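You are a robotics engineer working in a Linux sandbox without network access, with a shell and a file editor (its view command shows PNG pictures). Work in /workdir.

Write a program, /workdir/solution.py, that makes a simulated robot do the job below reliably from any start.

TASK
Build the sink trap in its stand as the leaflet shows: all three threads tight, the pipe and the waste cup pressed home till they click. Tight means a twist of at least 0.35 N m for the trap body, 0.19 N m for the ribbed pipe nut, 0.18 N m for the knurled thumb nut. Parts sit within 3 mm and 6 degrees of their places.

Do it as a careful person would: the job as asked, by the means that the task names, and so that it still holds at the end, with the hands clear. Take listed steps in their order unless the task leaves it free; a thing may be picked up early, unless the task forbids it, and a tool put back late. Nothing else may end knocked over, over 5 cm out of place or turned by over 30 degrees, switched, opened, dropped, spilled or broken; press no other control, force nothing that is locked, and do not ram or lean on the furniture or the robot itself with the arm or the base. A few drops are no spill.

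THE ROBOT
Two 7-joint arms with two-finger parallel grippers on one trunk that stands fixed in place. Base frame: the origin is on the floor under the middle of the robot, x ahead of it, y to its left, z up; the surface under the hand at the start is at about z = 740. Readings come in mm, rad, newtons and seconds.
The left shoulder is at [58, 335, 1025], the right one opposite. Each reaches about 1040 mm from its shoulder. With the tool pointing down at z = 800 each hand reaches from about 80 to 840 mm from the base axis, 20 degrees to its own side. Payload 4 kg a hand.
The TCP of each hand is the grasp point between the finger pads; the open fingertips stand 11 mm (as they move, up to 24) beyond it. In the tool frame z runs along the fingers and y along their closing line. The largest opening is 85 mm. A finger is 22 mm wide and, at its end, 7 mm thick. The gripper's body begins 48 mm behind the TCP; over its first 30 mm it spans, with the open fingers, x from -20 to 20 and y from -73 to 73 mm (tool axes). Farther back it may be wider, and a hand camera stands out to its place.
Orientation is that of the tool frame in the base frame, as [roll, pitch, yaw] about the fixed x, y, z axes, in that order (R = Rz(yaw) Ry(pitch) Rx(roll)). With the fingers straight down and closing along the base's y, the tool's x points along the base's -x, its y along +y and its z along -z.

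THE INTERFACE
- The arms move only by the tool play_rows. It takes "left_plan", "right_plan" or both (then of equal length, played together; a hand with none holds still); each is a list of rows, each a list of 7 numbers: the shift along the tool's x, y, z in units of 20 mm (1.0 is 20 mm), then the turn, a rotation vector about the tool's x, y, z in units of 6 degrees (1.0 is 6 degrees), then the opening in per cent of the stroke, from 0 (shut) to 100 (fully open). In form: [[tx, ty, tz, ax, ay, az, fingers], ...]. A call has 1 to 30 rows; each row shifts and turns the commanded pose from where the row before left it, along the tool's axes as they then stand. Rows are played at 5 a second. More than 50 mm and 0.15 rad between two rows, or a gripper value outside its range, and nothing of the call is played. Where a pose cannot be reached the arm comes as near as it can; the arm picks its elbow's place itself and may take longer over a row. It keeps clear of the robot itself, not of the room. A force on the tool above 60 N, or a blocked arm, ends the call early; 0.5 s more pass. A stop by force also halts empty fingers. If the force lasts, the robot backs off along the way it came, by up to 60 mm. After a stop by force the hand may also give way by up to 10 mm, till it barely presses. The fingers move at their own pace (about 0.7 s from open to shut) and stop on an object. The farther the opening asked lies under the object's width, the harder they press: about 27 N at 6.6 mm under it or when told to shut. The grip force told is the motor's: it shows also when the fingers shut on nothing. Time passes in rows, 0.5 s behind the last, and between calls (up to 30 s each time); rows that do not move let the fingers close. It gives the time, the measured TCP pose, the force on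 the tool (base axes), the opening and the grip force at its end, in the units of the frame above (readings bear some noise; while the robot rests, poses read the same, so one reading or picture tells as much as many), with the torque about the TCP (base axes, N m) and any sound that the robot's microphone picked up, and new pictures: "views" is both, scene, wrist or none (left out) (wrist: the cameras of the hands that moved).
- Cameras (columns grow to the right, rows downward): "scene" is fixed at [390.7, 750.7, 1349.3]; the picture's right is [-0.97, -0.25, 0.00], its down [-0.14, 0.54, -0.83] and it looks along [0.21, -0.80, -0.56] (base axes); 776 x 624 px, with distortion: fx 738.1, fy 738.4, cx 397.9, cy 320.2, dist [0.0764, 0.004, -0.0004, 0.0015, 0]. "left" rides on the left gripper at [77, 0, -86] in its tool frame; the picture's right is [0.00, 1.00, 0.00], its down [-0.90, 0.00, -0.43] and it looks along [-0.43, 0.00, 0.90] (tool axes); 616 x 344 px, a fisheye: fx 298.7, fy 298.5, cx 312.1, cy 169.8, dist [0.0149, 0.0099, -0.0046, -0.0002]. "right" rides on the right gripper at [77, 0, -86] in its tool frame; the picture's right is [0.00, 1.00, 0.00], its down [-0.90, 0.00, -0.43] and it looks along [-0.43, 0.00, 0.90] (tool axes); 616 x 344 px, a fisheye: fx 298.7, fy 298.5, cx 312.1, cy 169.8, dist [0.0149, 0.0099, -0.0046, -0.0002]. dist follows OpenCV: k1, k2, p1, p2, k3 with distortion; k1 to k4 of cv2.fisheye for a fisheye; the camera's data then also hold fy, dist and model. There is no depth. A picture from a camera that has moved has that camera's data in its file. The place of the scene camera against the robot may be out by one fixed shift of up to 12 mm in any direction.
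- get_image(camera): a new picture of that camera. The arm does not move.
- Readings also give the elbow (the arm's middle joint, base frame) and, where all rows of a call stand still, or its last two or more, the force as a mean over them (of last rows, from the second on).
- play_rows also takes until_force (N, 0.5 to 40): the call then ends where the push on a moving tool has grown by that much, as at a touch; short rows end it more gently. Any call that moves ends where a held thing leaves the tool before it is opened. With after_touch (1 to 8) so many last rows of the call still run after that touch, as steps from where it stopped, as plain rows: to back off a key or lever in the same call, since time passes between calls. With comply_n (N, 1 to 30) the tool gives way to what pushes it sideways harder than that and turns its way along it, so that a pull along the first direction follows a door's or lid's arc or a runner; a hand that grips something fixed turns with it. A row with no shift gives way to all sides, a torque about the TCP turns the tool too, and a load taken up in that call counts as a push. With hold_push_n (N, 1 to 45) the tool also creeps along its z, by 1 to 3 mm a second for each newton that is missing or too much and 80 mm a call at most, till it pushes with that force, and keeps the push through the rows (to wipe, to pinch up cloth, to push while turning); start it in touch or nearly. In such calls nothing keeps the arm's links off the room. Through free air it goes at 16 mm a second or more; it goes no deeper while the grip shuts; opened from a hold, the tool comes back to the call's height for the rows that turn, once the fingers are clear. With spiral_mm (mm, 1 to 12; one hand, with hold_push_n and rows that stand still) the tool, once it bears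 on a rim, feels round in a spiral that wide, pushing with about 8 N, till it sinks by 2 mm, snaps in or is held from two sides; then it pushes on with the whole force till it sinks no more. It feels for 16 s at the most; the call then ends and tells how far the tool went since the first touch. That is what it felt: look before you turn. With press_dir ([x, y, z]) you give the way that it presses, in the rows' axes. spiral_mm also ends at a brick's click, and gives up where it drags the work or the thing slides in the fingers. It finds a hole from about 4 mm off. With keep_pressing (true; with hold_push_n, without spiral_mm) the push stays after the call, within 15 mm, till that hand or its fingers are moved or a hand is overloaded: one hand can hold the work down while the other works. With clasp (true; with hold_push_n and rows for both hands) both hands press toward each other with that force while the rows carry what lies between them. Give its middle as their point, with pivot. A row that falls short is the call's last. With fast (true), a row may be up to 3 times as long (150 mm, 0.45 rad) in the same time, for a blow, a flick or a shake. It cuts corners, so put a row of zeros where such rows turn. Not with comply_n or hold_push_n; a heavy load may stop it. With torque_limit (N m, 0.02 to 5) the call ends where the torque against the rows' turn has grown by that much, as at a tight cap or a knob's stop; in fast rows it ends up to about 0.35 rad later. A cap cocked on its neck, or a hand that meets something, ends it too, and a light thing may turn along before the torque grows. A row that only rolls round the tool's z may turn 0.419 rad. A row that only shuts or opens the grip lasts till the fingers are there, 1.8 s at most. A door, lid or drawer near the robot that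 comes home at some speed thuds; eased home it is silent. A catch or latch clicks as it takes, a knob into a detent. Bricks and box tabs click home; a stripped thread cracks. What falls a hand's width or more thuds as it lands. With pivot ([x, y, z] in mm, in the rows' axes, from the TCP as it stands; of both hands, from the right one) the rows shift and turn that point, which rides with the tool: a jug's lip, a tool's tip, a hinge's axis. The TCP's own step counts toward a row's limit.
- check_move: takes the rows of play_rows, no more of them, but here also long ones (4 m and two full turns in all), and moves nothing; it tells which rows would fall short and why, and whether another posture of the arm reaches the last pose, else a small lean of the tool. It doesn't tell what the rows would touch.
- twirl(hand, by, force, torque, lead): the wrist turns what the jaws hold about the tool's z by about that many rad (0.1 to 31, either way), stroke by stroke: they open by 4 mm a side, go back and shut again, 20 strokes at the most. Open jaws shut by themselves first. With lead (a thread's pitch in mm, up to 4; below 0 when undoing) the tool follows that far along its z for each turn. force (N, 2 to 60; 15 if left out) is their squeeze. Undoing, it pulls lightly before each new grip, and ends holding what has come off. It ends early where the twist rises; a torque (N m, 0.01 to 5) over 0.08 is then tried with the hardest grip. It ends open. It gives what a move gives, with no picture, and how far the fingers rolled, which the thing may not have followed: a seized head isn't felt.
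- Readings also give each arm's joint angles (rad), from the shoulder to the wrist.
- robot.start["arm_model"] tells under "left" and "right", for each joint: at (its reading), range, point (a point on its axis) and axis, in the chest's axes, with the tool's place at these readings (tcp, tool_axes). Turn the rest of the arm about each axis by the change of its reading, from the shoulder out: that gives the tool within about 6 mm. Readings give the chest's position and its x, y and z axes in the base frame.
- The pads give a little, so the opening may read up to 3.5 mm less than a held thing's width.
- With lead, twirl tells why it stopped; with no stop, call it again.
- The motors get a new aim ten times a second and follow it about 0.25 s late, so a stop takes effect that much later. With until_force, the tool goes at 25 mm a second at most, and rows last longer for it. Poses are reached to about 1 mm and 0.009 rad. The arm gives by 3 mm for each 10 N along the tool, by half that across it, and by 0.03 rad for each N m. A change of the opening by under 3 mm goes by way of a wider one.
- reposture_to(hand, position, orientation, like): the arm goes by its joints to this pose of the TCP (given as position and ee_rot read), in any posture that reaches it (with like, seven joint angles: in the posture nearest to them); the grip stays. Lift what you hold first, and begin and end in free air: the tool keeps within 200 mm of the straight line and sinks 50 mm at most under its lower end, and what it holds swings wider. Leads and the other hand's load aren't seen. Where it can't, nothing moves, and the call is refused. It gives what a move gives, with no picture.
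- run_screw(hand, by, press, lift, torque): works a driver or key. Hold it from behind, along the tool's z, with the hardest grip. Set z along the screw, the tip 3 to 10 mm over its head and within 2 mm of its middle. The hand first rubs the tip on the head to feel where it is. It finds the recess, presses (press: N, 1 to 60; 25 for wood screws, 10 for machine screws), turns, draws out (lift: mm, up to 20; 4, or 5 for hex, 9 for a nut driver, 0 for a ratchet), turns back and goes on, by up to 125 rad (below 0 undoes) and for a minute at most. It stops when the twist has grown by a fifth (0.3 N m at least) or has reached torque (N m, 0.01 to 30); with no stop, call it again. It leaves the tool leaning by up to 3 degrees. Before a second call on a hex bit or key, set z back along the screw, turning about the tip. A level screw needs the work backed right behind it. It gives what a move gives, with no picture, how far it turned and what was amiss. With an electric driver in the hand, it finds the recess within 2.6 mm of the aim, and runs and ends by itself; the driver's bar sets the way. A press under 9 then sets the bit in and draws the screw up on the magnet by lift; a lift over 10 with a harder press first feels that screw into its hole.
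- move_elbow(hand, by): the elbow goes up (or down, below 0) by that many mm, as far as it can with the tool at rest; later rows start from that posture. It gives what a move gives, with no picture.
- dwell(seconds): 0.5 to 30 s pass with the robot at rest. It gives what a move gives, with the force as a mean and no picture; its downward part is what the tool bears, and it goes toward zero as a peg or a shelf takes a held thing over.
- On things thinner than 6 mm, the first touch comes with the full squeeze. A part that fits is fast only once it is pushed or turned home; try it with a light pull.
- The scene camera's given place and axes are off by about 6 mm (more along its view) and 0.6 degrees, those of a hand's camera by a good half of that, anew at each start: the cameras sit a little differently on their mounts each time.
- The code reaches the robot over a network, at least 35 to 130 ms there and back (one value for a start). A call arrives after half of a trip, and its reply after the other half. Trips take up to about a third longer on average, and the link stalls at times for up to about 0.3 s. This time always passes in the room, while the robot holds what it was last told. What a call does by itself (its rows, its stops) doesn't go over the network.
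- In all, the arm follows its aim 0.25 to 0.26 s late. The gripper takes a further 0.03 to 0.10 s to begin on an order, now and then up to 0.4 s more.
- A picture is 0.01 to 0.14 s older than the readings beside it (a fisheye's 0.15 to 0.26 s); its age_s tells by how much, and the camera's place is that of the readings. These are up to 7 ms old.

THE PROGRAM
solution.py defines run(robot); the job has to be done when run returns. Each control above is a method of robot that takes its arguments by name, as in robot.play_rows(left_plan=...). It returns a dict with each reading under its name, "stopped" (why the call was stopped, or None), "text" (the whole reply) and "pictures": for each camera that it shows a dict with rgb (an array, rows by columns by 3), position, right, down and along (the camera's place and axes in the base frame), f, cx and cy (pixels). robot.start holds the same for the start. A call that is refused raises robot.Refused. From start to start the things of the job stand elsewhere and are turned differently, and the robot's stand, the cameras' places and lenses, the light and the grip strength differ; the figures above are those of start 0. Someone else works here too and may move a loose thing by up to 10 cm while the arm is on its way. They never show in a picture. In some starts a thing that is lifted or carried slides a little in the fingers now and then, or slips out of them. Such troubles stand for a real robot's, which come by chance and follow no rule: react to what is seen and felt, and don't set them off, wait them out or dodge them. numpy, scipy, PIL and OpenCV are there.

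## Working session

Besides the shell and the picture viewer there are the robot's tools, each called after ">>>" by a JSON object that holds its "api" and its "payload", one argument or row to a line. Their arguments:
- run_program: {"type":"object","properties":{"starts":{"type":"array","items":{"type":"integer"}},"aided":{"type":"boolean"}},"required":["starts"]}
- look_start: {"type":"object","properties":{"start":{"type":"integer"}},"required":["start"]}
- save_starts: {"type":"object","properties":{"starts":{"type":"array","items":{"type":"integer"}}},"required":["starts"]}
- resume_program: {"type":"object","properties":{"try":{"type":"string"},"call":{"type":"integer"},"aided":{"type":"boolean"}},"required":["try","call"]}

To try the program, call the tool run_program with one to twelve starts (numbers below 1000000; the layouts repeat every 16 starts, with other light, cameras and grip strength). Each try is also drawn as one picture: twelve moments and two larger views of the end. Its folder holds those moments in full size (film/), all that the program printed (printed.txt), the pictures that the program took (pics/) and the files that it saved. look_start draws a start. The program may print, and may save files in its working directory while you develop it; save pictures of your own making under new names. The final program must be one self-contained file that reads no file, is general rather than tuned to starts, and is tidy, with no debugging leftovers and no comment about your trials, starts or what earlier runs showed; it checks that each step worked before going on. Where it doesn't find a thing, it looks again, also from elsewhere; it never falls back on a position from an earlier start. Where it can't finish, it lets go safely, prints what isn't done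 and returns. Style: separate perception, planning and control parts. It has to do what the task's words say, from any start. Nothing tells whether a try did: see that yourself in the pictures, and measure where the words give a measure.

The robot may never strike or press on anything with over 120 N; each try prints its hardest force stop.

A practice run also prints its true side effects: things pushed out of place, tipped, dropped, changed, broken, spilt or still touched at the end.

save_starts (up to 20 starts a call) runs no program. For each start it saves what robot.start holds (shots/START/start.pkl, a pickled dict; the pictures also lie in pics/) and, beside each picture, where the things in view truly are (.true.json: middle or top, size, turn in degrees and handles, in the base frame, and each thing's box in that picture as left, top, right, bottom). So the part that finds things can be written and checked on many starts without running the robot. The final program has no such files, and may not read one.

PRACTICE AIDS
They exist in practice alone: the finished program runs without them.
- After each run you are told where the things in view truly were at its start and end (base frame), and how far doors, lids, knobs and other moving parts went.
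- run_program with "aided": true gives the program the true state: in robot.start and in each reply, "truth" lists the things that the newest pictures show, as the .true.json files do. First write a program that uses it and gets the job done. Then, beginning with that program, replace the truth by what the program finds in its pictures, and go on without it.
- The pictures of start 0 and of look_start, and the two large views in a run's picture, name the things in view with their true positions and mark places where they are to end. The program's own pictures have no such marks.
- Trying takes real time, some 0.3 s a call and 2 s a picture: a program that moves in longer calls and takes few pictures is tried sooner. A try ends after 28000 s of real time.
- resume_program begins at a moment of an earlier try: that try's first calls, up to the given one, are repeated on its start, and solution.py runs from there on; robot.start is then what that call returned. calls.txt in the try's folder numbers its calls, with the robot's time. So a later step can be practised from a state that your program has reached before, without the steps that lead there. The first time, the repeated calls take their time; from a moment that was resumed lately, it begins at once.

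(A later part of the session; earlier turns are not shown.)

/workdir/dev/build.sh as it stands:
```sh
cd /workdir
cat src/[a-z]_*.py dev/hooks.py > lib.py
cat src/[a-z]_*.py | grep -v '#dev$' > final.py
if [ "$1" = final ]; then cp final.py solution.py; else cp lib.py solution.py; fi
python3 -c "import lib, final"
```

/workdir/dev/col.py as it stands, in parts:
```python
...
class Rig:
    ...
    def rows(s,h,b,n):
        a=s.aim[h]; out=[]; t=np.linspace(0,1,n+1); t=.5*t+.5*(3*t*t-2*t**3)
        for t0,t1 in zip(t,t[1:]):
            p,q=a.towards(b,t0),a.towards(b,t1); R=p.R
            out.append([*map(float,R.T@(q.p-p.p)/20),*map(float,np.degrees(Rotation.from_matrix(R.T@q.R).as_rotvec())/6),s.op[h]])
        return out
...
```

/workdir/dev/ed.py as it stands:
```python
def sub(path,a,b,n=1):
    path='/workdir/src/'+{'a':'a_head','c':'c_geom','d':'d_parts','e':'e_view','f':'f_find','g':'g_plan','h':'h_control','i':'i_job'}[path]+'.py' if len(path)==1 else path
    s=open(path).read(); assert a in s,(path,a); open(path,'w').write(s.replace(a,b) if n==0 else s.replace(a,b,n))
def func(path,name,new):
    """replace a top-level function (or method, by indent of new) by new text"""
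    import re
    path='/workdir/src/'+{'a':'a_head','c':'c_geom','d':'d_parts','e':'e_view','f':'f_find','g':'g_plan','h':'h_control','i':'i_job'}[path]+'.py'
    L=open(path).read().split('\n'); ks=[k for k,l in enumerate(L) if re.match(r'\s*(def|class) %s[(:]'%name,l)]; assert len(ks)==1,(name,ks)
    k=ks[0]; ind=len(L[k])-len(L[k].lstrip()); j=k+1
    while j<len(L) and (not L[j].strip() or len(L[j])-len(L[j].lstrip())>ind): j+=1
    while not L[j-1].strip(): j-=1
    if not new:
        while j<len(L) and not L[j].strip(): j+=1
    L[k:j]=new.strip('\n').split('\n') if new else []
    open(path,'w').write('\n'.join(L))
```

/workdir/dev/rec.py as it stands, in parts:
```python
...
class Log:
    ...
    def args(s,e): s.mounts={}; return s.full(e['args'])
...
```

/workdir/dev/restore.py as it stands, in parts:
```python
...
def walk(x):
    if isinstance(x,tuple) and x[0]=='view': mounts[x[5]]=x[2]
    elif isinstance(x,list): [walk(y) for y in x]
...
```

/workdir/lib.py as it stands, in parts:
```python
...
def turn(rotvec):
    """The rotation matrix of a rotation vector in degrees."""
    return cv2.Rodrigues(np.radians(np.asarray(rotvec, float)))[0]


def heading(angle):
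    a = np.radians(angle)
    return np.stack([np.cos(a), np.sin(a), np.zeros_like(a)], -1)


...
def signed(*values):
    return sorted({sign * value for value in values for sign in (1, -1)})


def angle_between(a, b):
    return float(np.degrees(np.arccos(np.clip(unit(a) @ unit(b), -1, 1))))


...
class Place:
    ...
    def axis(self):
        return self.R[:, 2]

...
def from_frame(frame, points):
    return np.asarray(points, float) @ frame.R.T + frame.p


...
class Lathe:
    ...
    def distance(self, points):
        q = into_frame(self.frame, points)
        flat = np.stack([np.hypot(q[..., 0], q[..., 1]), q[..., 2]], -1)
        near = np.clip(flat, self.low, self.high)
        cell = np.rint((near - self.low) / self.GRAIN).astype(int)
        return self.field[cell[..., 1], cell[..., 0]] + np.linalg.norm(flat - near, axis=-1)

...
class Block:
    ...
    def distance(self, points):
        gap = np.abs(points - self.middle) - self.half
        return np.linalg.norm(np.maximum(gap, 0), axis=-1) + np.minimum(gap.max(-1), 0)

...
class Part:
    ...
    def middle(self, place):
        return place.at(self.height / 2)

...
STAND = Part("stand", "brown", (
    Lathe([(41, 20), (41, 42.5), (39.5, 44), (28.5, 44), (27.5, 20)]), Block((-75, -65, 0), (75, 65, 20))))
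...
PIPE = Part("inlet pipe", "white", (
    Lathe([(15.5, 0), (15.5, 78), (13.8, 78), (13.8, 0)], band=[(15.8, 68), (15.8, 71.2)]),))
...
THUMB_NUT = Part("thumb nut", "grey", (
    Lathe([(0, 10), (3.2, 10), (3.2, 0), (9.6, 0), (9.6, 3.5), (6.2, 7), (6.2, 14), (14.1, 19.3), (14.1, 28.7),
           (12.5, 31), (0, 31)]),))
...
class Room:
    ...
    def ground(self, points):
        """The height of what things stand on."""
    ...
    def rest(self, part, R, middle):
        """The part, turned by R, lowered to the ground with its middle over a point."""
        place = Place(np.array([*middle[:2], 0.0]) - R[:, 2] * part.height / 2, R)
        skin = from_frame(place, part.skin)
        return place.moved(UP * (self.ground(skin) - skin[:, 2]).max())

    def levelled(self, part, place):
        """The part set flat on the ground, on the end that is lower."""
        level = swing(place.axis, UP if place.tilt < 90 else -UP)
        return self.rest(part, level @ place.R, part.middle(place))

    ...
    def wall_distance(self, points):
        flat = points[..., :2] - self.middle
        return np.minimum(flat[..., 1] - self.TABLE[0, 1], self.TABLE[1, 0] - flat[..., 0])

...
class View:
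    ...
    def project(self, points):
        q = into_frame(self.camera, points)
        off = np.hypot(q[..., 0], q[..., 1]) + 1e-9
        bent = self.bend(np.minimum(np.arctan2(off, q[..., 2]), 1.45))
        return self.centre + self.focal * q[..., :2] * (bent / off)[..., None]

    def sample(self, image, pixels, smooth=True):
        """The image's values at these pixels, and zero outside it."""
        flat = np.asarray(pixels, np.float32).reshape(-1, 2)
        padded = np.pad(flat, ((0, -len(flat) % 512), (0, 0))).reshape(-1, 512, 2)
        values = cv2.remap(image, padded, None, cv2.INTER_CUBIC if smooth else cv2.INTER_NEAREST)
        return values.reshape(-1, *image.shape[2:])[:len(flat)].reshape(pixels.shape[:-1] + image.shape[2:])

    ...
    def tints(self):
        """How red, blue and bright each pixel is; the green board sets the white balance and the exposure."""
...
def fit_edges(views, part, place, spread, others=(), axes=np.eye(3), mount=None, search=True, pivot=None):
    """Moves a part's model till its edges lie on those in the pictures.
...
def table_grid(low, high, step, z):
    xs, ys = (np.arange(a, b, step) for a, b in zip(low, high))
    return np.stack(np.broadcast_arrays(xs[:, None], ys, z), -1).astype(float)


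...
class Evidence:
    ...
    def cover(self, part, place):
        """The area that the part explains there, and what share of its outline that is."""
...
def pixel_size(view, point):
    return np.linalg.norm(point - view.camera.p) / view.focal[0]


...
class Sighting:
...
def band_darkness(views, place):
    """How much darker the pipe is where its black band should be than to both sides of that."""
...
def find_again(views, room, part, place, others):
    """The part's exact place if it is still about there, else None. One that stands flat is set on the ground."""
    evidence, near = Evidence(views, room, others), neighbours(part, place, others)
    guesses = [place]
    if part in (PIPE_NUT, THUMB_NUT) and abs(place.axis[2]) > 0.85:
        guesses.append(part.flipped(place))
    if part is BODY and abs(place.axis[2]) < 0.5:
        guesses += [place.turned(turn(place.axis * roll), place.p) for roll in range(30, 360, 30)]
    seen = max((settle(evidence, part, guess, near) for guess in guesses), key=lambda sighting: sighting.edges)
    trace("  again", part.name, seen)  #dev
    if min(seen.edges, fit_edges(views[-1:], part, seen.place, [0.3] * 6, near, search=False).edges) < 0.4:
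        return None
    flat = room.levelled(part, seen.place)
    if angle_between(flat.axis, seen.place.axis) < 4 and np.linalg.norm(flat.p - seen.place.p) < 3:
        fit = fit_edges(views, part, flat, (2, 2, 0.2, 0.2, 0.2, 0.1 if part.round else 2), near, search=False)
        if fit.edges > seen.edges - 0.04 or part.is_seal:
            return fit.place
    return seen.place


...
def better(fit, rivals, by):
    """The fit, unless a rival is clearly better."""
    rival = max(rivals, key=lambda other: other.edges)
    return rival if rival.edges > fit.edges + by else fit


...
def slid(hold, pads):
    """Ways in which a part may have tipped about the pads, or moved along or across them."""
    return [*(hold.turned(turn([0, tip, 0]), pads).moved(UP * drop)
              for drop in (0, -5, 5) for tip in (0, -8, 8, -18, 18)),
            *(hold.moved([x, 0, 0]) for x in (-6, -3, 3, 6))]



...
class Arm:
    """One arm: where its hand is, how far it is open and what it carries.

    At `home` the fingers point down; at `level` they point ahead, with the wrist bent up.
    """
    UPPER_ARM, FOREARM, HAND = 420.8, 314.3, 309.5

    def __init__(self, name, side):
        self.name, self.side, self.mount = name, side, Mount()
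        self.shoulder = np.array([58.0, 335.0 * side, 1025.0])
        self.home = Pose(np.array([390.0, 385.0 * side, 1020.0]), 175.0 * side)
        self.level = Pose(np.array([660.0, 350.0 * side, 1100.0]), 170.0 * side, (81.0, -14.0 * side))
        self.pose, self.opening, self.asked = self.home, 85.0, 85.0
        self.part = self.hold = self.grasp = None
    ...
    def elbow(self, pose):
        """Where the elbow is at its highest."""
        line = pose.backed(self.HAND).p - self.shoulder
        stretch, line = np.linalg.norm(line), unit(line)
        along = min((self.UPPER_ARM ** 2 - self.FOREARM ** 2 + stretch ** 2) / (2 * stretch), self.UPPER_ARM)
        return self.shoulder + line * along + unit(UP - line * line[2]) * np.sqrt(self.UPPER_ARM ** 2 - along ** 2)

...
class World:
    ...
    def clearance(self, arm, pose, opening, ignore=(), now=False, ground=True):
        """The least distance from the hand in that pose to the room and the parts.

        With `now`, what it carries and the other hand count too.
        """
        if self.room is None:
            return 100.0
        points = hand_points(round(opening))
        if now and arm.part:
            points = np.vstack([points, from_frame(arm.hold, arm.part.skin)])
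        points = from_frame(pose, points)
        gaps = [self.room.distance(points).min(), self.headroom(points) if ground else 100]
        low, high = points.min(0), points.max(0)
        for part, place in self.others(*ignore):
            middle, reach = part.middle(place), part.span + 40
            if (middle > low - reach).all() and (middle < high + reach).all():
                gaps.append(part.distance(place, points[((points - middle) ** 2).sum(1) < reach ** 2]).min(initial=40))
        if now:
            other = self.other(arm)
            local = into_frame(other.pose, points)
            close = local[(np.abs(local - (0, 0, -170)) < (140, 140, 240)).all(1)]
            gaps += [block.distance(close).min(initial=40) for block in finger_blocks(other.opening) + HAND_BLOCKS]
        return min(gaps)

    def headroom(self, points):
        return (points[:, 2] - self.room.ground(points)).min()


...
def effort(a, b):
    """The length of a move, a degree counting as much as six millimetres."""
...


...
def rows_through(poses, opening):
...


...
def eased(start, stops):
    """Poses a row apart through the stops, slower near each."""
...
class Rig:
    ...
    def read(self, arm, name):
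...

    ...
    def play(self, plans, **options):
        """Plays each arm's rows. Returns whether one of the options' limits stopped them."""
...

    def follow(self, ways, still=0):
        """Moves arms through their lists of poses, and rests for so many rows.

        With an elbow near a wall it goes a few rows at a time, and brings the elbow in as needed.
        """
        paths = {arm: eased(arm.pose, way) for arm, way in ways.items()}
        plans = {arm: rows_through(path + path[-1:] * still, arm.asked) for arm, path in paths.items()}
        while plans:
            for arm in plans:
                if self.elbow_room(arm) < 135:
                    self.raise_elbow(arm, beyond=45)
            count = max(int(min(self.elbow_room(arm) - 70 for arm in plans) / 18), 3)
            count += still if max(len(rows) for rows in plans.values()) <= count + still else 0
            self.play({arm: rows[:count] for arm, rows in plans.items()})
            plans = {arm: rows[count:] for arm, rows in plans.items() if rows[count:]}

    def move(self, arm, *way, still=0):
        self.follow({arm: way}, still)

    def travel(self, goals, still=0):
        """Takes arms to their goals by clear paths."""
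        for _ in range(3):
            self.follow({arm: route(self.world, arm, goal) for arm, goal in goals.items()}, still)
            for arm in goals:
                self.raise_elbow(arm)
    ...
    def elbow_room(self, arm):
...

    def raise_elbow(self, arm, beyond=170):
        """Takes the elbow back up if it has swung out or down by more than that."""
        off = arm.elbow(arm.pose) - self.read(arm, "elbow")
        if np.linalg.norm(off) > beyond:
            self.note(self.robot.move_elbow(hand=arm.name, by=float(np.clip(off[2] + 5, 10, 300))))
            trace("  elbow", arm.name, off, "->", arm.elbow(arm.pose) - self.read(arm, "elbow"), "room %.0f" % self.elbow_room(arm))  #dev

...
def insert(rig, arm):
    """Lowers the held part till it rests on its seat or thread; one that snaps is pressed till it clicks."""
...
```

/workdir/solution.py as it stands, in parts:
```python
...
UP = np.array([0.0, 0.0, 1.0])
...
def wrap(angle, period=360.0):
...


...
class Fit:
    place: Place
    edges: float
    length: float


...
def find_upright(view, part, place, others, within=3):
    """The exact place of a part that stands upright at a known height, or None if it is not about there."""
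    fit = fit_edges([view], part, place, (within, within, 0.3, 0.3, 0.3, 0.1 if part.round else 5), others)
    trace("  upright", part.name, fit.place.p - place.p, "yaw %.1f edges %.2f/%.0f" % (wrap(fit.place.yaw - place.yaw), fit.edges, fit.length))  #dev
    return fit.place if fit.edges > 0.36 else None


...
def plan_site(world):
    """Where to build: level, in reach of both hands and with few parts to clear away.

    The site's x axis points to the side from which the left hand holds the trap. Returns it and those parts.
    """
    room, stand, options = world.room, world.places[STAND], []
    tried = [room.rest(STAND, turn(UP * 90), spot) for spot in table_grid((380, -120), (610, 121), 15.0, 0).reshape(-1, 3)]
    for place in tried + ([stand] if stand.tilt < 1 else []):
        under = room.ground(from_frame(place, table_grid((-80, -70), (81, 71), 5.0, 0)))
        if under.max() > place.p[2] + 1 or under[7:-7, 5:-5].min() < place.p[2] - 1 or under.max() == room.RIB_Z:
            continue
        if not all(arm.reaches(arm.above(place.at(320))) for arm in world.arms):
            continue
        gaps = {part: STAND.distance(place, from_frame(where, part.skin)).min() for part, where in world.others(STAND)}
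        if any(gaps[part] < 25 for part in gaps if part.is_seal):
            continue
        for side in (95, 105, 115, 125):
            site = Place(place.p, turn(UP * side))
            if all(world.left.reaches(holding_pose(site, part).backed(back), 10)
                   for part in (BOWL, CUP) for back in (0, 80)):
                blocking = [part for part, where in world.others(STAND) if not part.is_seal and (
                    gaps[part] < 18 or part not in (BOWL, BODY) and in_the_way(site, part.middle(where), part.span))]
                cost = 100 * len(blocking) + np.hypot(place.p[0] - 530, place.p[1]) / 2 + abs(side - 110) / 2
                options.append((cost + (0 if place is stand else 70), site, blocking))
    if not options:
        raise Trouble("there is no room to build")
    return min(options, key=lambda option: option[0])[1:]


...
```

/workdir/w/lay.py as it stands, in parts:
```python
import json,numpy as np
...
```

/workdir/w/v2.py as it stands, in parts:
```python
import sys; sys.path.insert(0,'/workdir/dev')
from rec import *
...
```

```bash
cd /workdir; cat > w/e1.py <<'EOF'
import sys; sys.path.insert(0,'/workdir/dev')
from ed import *
func('h','follow','''
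    def follow(self, ways, still=0):
        """Moves arms through their lists of poses, and rests for so many rows.

        With an elbow near a wall it goes a few rows at a time, and brings the elbow in as needed.
        """
        paths = {arm: eased(arm.pose, way) + [way[-1]] * still for arm, way in ways.items()}
        while paths:
            for arm, path in paths.items():
                if self.safe_rows(arm, path) < 5:
                    self.raise_elbow(arm, beyond=35)
            count = max(min(self.safe_rows(arm, path) for arm, path in paths.items()), 2)
            self.play({arm: rows_through(path[:count + 1], arm.asked) for arm, path in paths.items()})
            paths = {arm: path[count:] for arm, path in paths.items() if path[count + 1:]}

    def safe_rows(self, arm, path):
        """How many rows of the path can be played before the elbow, which drifts as it likes, might touch a wall."""
        off, drift = self.read(arm, "elbow") - arm.elbow(path[0]), 0.0
        for count, (a, b) in enumerate(zip(path, path[1:]) if self.world.room else ()):
            drift += 0.4 * (effort(a, b) - 0.6 * np.linalg.norm(b.p - a.p))
            if effort(a, b) > 0 and self.world.room.wall_distance(arm.elbow(b) + off) - drift < arm.ELBOW_ROOM:
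                return count
        return 1000
''')
func('h','elbow_room','')
sub('h',', "room %.0f" % self.elbow_room(arm))',', "room %.0f" % (self.world.room.wall_distance(self.read(arm, "elbow")) if self.world.room else 0))')
sub('g','UPPER_ARM, FOREARM, HAND = 420.8, 314.3, 309.5','UPPER_ARM, FOREARM, HAND, ELBOW_ROOM = 420.8, 314.3, 309.5, 115.0')
sub('g','''        gaps = [self.room.distance(points).min(), self.headroom(points) if ground else 100]
''','''        gaps = [self.room.distance(points).min(), self.room.wall_distance(arm.elbow(pose)) - arm.ELBOW_ROOM,
                self.headroom(points) if ground else 100]
''')
func('d','leaning','''
    def on_step(self, part, place):
        return np.ptp(self.ground(from_frame(place, part.skin))) > 0

    def leaning(self, part, place):
        """The part tipped off a step that runs under it, if there is one."""
        level = self.levelled(part, place)
        if not self.on_step(part, level):
            return None
        tipped = [self.rest(part, turn(heading(way) * tilt) @ level.R, part.middle(level))
                  for way in range(0, 360, 15) for tilt in range(6, 31, 2)]
        return min(tipped, key=lambda other: part.middle(other)[2])
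''')
func('f','settle','''
def fit_resting(views, room, part, place, others):
    """Fits a part closely from a rough place. If it stands and fits poorly, it may be level or lean off a step."""
    tilt = 2 if part is STAND else 7
    spread = (2.5, 2.5, 2.5, tilt, tilt, 0.1 if part.round else 8)
    fit = fit_edges(views, part, place, spread, others)
    if 0.3 < fit.edges < 0.62 and abs(fit.place.axis[2]) > 0.85:
        guesses = room.levelled(part, fit.place), room.leaning(part, fit.place)
        fit = better(fit, [fit_edges(views, part, guess, np.multiply(spread, (1, 1, 0.6, 0.4, 0.4, 1)), others)
                           for guess in guesses if guess], by=0)
    return fit


def settle(evidence, part, place, others=()):
    """The sighting of a part near a rough place, with its two ends told apart."""
    views, room = evidence.views, evidence.room
    fit = fit_resting(views, room, part, place, others)
    flipped = part.flipped(fit.place)
    if (part is PIPE and band_darkness(views, flipped) > band_darkness(views, fit.place)
            or part is THUMB_NUT and fit.place.tilt < 30 and hole_darkness(views, flipped) > 0.6):
        fit = fit_resting(views, room, part, flipped, others)
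    return Sighting(fit.place, *evidence.cover(part, fit.place), fit.edges)


def hole_darkness(views, place):
    """How much darker the thumb nut is where its threaded hole should be than around that."""
    patch, contrasts = from_frame(place, table_grid((-5, -5), (6, 6), 1.0, 0)), []
    for view in views:
        pixels = view.project(patch)
        if pixel_size(view, place.p) < 1 and view.sample(view.usable, pixels, False).all():
            contrasts.append(np.ptp(np.percentile(view.sample(view.tints[2], pixels), (4, 75))))
    return min(contrasts, default=0.0)
''')
sub('f','''    if angle_between(flat.axis, seen.place.axis) < 4 and np.linalg.norm(flat.p - seen.place.p) < 3:
''','''    tilt, loss = (4, 0.04) if room.on_step(part, flat) else (10, 0.18)
    if angle_between(flat.axis, seen.place.axis) < tilt and np.linalg.norm(flat.p - seen.place.p) < 3.5:
''')
sub('f','if fit.edges > seen.edges - 0.04 or part.is_seal','if fit.edges > seen.edges - loss or part.is_seal')
sub('f','for drop in (0, -5, 5) for tip in (0, -8, 8, -18, 18)),','for drop in (0, -5, 5) for tip in signed(0, 8, 18, 30)),')
EOF
python3 w/e1.py; sh dev/build.sh; python3 w/v2.py; cat dev/fake.py | head -60
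```

```text
L([490.4 -24.1 738.4] t0.3 y0) L([493.4 -23.6 737.5] t8.0 y0) {'name': 'knurled thumb nut', 'centre': [490.0, -24.0, 759.0], 'size': [28.0, 28.0, 31.0], 'yaw': 0.0, 'tilt': 154, 'foot_top_z': [739.0, 779.0]} [655.8  59.8]
L([491.  -24.5 772.1] t169.5 y-180) a847 s0.79 e0.54
 lean L([489.1 -22.9 741. ] t6.0 y0) L([491.1 -24.8 774.2] t171.7 y-179) a845 s0.78 e0.53
L([491.9 -24.3 777.9] t176.8 y180) a833 s0.76 e0.49
 lean L([494.  -24.1 773.1] t166.0 y-180) L([486.1 -25.7 775. ] t160.9 y180) a823 s0.79 e0.61
L([491.  -24.5 772.1] t169.5 y-180) a847 s0.79 e0.54
 lean L([496.1 -24.2 773.3] t162.0 y-180) L([492.  -24.3 777.8] t176.9 y179) a830 s0.76 e0.49
"""kinematic dry run: planner + job logic with true places"""
import sys,time,pickle,glob,json; sys.path[:0]=['/workdir','/workdir/dev','/workdir/w']
import lib; from lib import *
from lay import layout
def true_places(s):
    T=layout(s); B=np.array(T['pipe seal']['centre'][:2])-[90,-150]
    if 'green drying board' in T: B=np.array(T['green drying board']['centre'][:2])
    room=Room(B,Place(np.array([B[0]+185,B[1],740.]),turn([0,-60,0]))); P={}
    for part,n in TRUE_NAMES.items():
        if n not in T: print('not in truth',n); t=dict(centre=[500,-450,760],yaw=0,tilt=0)
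        else: t=T[n]
        c=np.array(t['centre'],float)
        if part is BODY: c=c-heading(t['yaw'])*10.5
        R=turn(UP*t['yaw'])@turn([0,t['tilt'],0])
        if 2<t['tilt']<30: R=turn([0,-t['tilt'],0])@turn(UP*t['yaw'])
        P[part]=room.rest(part,R,c)
    return room,P
class Fake:
    class Refused(Exception): pass
    def __init__(s,n):
        s.t=0; s.pose={a.name:a.home for a in World().arms}; s.op={'left':85,'right':85}; s.start=s.reply(); s.turned={}
    def reply(s,stopped=None,text=''):
        r=dict(time=s.t,stopped=stopped,text=text)
        for a in World().arms if not hasattr(s,'arms') else s.arms:
            P=s.pose[a.name]; h=a.name
            r.update({h+'_position':P.p,h+'_ee_rot':Rotation.from_matrix(P.R).as_euler('xyz'),h+'_opening':s.op[h],h+'_joint angles':[0]*6+[np.radians(180-a.twist(P))],h+'_elbow':a.elbow(P),h+'_force':[0,0,0],h+'_moment':[0,0,0],h+'_finger_force':0})
        return r
    def play_rows(s,**k):
        w=DEV.rig.world; s.arms=w.arms; text=''; stopped=None
        for a in w.arms:
            rows=k.get(a.name+'_plan')
            if not rows: continue
            n=len(rows); assert n<=30
            for r in rows:
                P=s.pose[a.name]; r=np.array(r); ang=np.linalg.norm(r[3:6])*6
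                assert np.linalg.norm(r[:3])<=2.5 and (ang<8.59 or np.linalg.norm(r[3:5])<1e-6 and ang<24),r
                Q=Pose.of(P.p+P.R@r[:3]*20,P.R@turn(r[3:6]*6),P.yaw)
                if k.get('until_force') and a.part and a.part in GOES_ON and GOES_ON[a.part] in w.built and np.linalg.norm((w.seat(a.part).p-carried_by(Q,a.hold).p)[:2])<8:
                    if carried_by(Q,a.hold).p[2]<w.seat(a.part).p[2]+(THREADS[a.part].travel if a.part in THREADS else 0)-1: stopped='asked'; text='heard: snap'; break
                s.pose[a.name]=Q
                if not 250<a.stretch(Q)<738 or not 5<a.twist(Q)<355: print('   OUT OF REACH',a.name,Q,a.stretch(Q),a.twist(Q))
                if not k.get('until_force') and np.linalg.norm(r[:3])>.6:
                    g=w.clearance(a,Q,s.op[a.name],now=True)
                    if g<0: print('   HIT',a.name,Q,round(g,1),a.part and a.part.name,[f.name for f in traceback.extract_stack()[-7:-3]])
            op=rows[-1][6]*.85
            if op==0 and s.op[a.name]>0 and not a.part and n==1 and not np.any(np.abs(rows[0][:6])>1e-6) and 'fingers' in [x.name for x in traceback.extract_stack()]:
                f=sys._getframe()
                while not any(x in f.f_locals for x in('grasp','grip')) and f.f_code.co_name!='hold_tower': f=f.f_back
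                L=f.f_locals; op=(L['grasp'].grip if 'grasp' in L else L.get('grip') or GRIPS[L['part']]).width
            s.op[a.name]=op or s.op[a.name]
        if k.get('torque_limit') and len(rows)>=15 and abs(rows[0][5])<.6: stopped='asked'
        s.t+=n*.2+.7
        return s.reply(stopped,text)
    def check_move(s,**k): return dict(text='ok')
    def dwell(s,seconds): s.t+=seconds; return s.reply()
    def move_elbow(s,**k): return s.reply()
    def reposture_to(s,**k):
        a=getattr(DEV.rig.world,k['hand']); s.pose[a.name]=a.pose_at(np.array(k['position']),Rotation.from_euler('xyz',k['orientation']).as_matrix()); s.t+=8; return s.reply()
def dry(n):
    room,P=true_places(n)
```

```bash
cd /workdir; cat > w/e2.py <<'EOF'
import sys; sys.path.insert(0,'/workdir/dev')
from ed import *
sub('h','drift += 0.4 * (effort(a, b) - 0.6 * np.linalg.norm(b.p - a.p))','drift += effort(a, b) / 3')
EOF
python3 w/e2.py; sh dev/build.sh; sed -n 60,100p dev/fake.py; export OMP_NUM_THREADS=1; (for n in 1 10 2 3 4 5 6 7; do python3 dev/fake.py $n 2>&1 | tail -6; done > w/fa.txt) & (for n in 0 8 9 11 12 13 14 15; do python3 dev/fake.py $n 2>&1 | tail -6; done > w/fb.txt); wait; cat w/fa.txt w/fb.txt | cut -c1-200
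```

```text
    room,P=true_places(n)
    class V:
        def __init__(s,arm): s.mount=arm.mount
    Rig.look=lambda s,arm:V(arm)
    lib.find_room=lambda v:room; lib.refit_room=lambda v,r:r
    lib.find_parts=lambda v,r,parts,k:{p:P[p] for p in parts}
    lib.fit_mount=lambda v,r,s,p,o:p; lib.find_again=lambda v,r,pt,p,o:p; lib.find_in_hand=lambda v,p,h:h
    lib.find_upright=lambda v,pt,p,*o:p; cnt=itertools.count()
    lib.find_seal=lambda v,s,p,r,o:p.moved(np.array([2.,-2,4])*(next(cnt)%3<2))
    moved=[]; sd=lib.set_down
    def set_down(rig,arm): moved.append(arm.part.name); sd(rig,arm)
    lib.set_down=set_down
    t=time.process_time(); f=Fake(n); lib._run(f); lib.set_down=sd
    print('== layout',n,'sim %.0f cpu %.0f'%(f.t,time.process_time()-t),'site',DEV.rig.world.site,moved,flush=True)
if __name__=='__main__':
    for n in sys.argv[1:]: dry(int(n))
The trap is built.
== layout 1 sim 760 cpu 30 site L([560.   0. 747.] t0.0 y105) ['stand']
The trap is built.
== layout 10 sim 752 cpu 29 site L([575.   0. 747.] t0.0 y105) ['stand']
The trap is built.
== layout 2 sim 767 cpu 35 site L([560.   0. 747.] t0.0 y105) ['stand']
The trap is built.
== layout 3 sim 790 cpu 35 site L([395.   0. 740.] t0.0 y95) ['stand']
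The trap is built.
== layout 4 sim 763 cpu 27 site L([560.   0. 747.] t0.0 y105) ['stand']
The trap is built.
== layout 5 sim 769 cpu 31 site L([425.  45. 740.] t0.0 y105) ['stand']
The trap is built.
== layout 6 sim 757 cpu 36 site L([425. -15. 740.] t0.0 y105) ['stand']
The trap is built.
== layout 7 sim 805 cpu 39 site L([ 425. -120.  740.] t0.0 y105) ['stand', 'thumb nut', 'thumb nut']
The trap is built.
== layout 0 sim 810 cpu 33 site L([560.   0. 747.] t0.0 y95) ['stand', 'inlet pipe']
The trap is built.
== layout 8 sim 794 cpu 33 site L([590.   0. 747.] t0.0 y95) ['stand', 'inlet pipe']
The trap is built.
== layout 9 sim 769 cpu 33 site L([560. -30. 747.] t0.0 y105) ['stand']
The trap is built.
== layout 11 sim 764 cpu 26 site L([526.  17. 747.] t0.0 y105) []
The trap is built.
== layout 12 sim 755 cpu 28 site L([560. -15. 747.] t0.0 y115) ['stand']
The trap is built.
== layout 13 sim 797 cpu 23 site L([527.  66. 747.] t0.0 y105) ['thumb nut', 'thumb nut']
The trap is built.
== layout 14 sim 830 cpu 30 site L([530.   0. 747.] t0.0 y105) ['stand', 'thumb nut', 'thumb nut']
The trap is built.
== layout 15 sim 783 cpu 28 site L([530.   0. 747.] t0.0 y105) ['inlet pipe', 'stand']
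```

```bash
cd /workdir; awk 'length>120 {print FILENAME": "FNR": "length}' final.py; python3 - <<'EOF'
import ast,re,collections
s=open('/workdir/final.py').read(); t=ast.parse(s)
words=collections.Counter(re.findall(r'[A-Za-z_]\w*',s))
for n in ast.walk(t):
    if isinstance(n,(ast.FunctionDef,ast.ClassDef)) and words[n.name]<2: print('unused def',n.name)
    if isinstance(n,ast.alias) and words[(n.asname or n.name)]<2: print('unused import',n.name)
    if isinstance(n,ast.Name) and isinstance(n.ctx,ast.Store) and words[n.id]<2: print('unused name',n.id,n.lineno)
    if isinstance(n,ast.Attribute) and isinstance(n.ctx,ast.Store) and words[n.attr]<2: print('unused attr',n.attr,n.lineno)
for f in ast.walk(t):
    if isinstance(f,ast.FunctionDef):
        st={x.id for x in ast.walk(f) if isinstance(x,ast.Name) and isinstance(x.ctx,ast.Store)}|{a.arg for a in f.args.args}
        ld={x.id for x in ast.walk(f) if isinstance(x,ast.Name) and isinstance(x.ctx,ast.Load)}
        if st-ld-{'_','self'}: print(f.name,st-ld-{'_','self'})
EOF
grep -n "Fit(\|\.length" final.py; wc final.py; python3 -m pyflakes final.py 2>&1 | head
```

```text
final.py: 1531: 123
unused def run
edges {'eye'}
636:            return Fit(place, 0.0, 0)
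649:    return Fit(place, agreement(offsets, strength, rates @ step, 0.8).max(1).sum() / length.sum(), length.sum())
  2294  12753 105120 final.py
python3.13: No module named pyflakes
```

```bash
cd /workdir; cat > w/e3.py <<'EOF'
import sys; sys.path.insert(0,'/workdir/dev')
from ed import *
sub('e','''    place: Place
    edges: float
    length: float
''','''    """A place, and what share of the model's edges the pictures show there."""
    place: Place
    edges: float
''')
sub('e','Fit(place, 0.0, 0)','Fit(place, 0.0)')
sub('e','.max(1).sum() / length.sum(), length.sum())','.max(1).sum() / length.sum())')
sub('f','"yaw %.1f edges %.2f/%.0f" % (wrap(fit.place.yaw - place.yaw), fit.edges, fit.length)','"yaw %.1f edges %.2f" % (wrap(fit.place.yaw - place.yaw), fit.edges)')
sub('g','''    tried = [room.rest(STAND, turn(UP * 90), spot) for spot in table_grid((380, -120), (610, 121), 15.0, 0).reshape(-1, 3)]
''','''    spots = table_grid((380, -120), (610, 121), 15.0, 0).reshape(-1, 3)
    tried = [room.rest(STAND, turn(UP * 90), spot) for spot in spots]
''')
EOF
python3 w/e3.py; sh dev/build.sh final; awk 'length>120' solution.py; grep -n "trace\|report(\|dev" solution.py
```

```text
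(no output)
```

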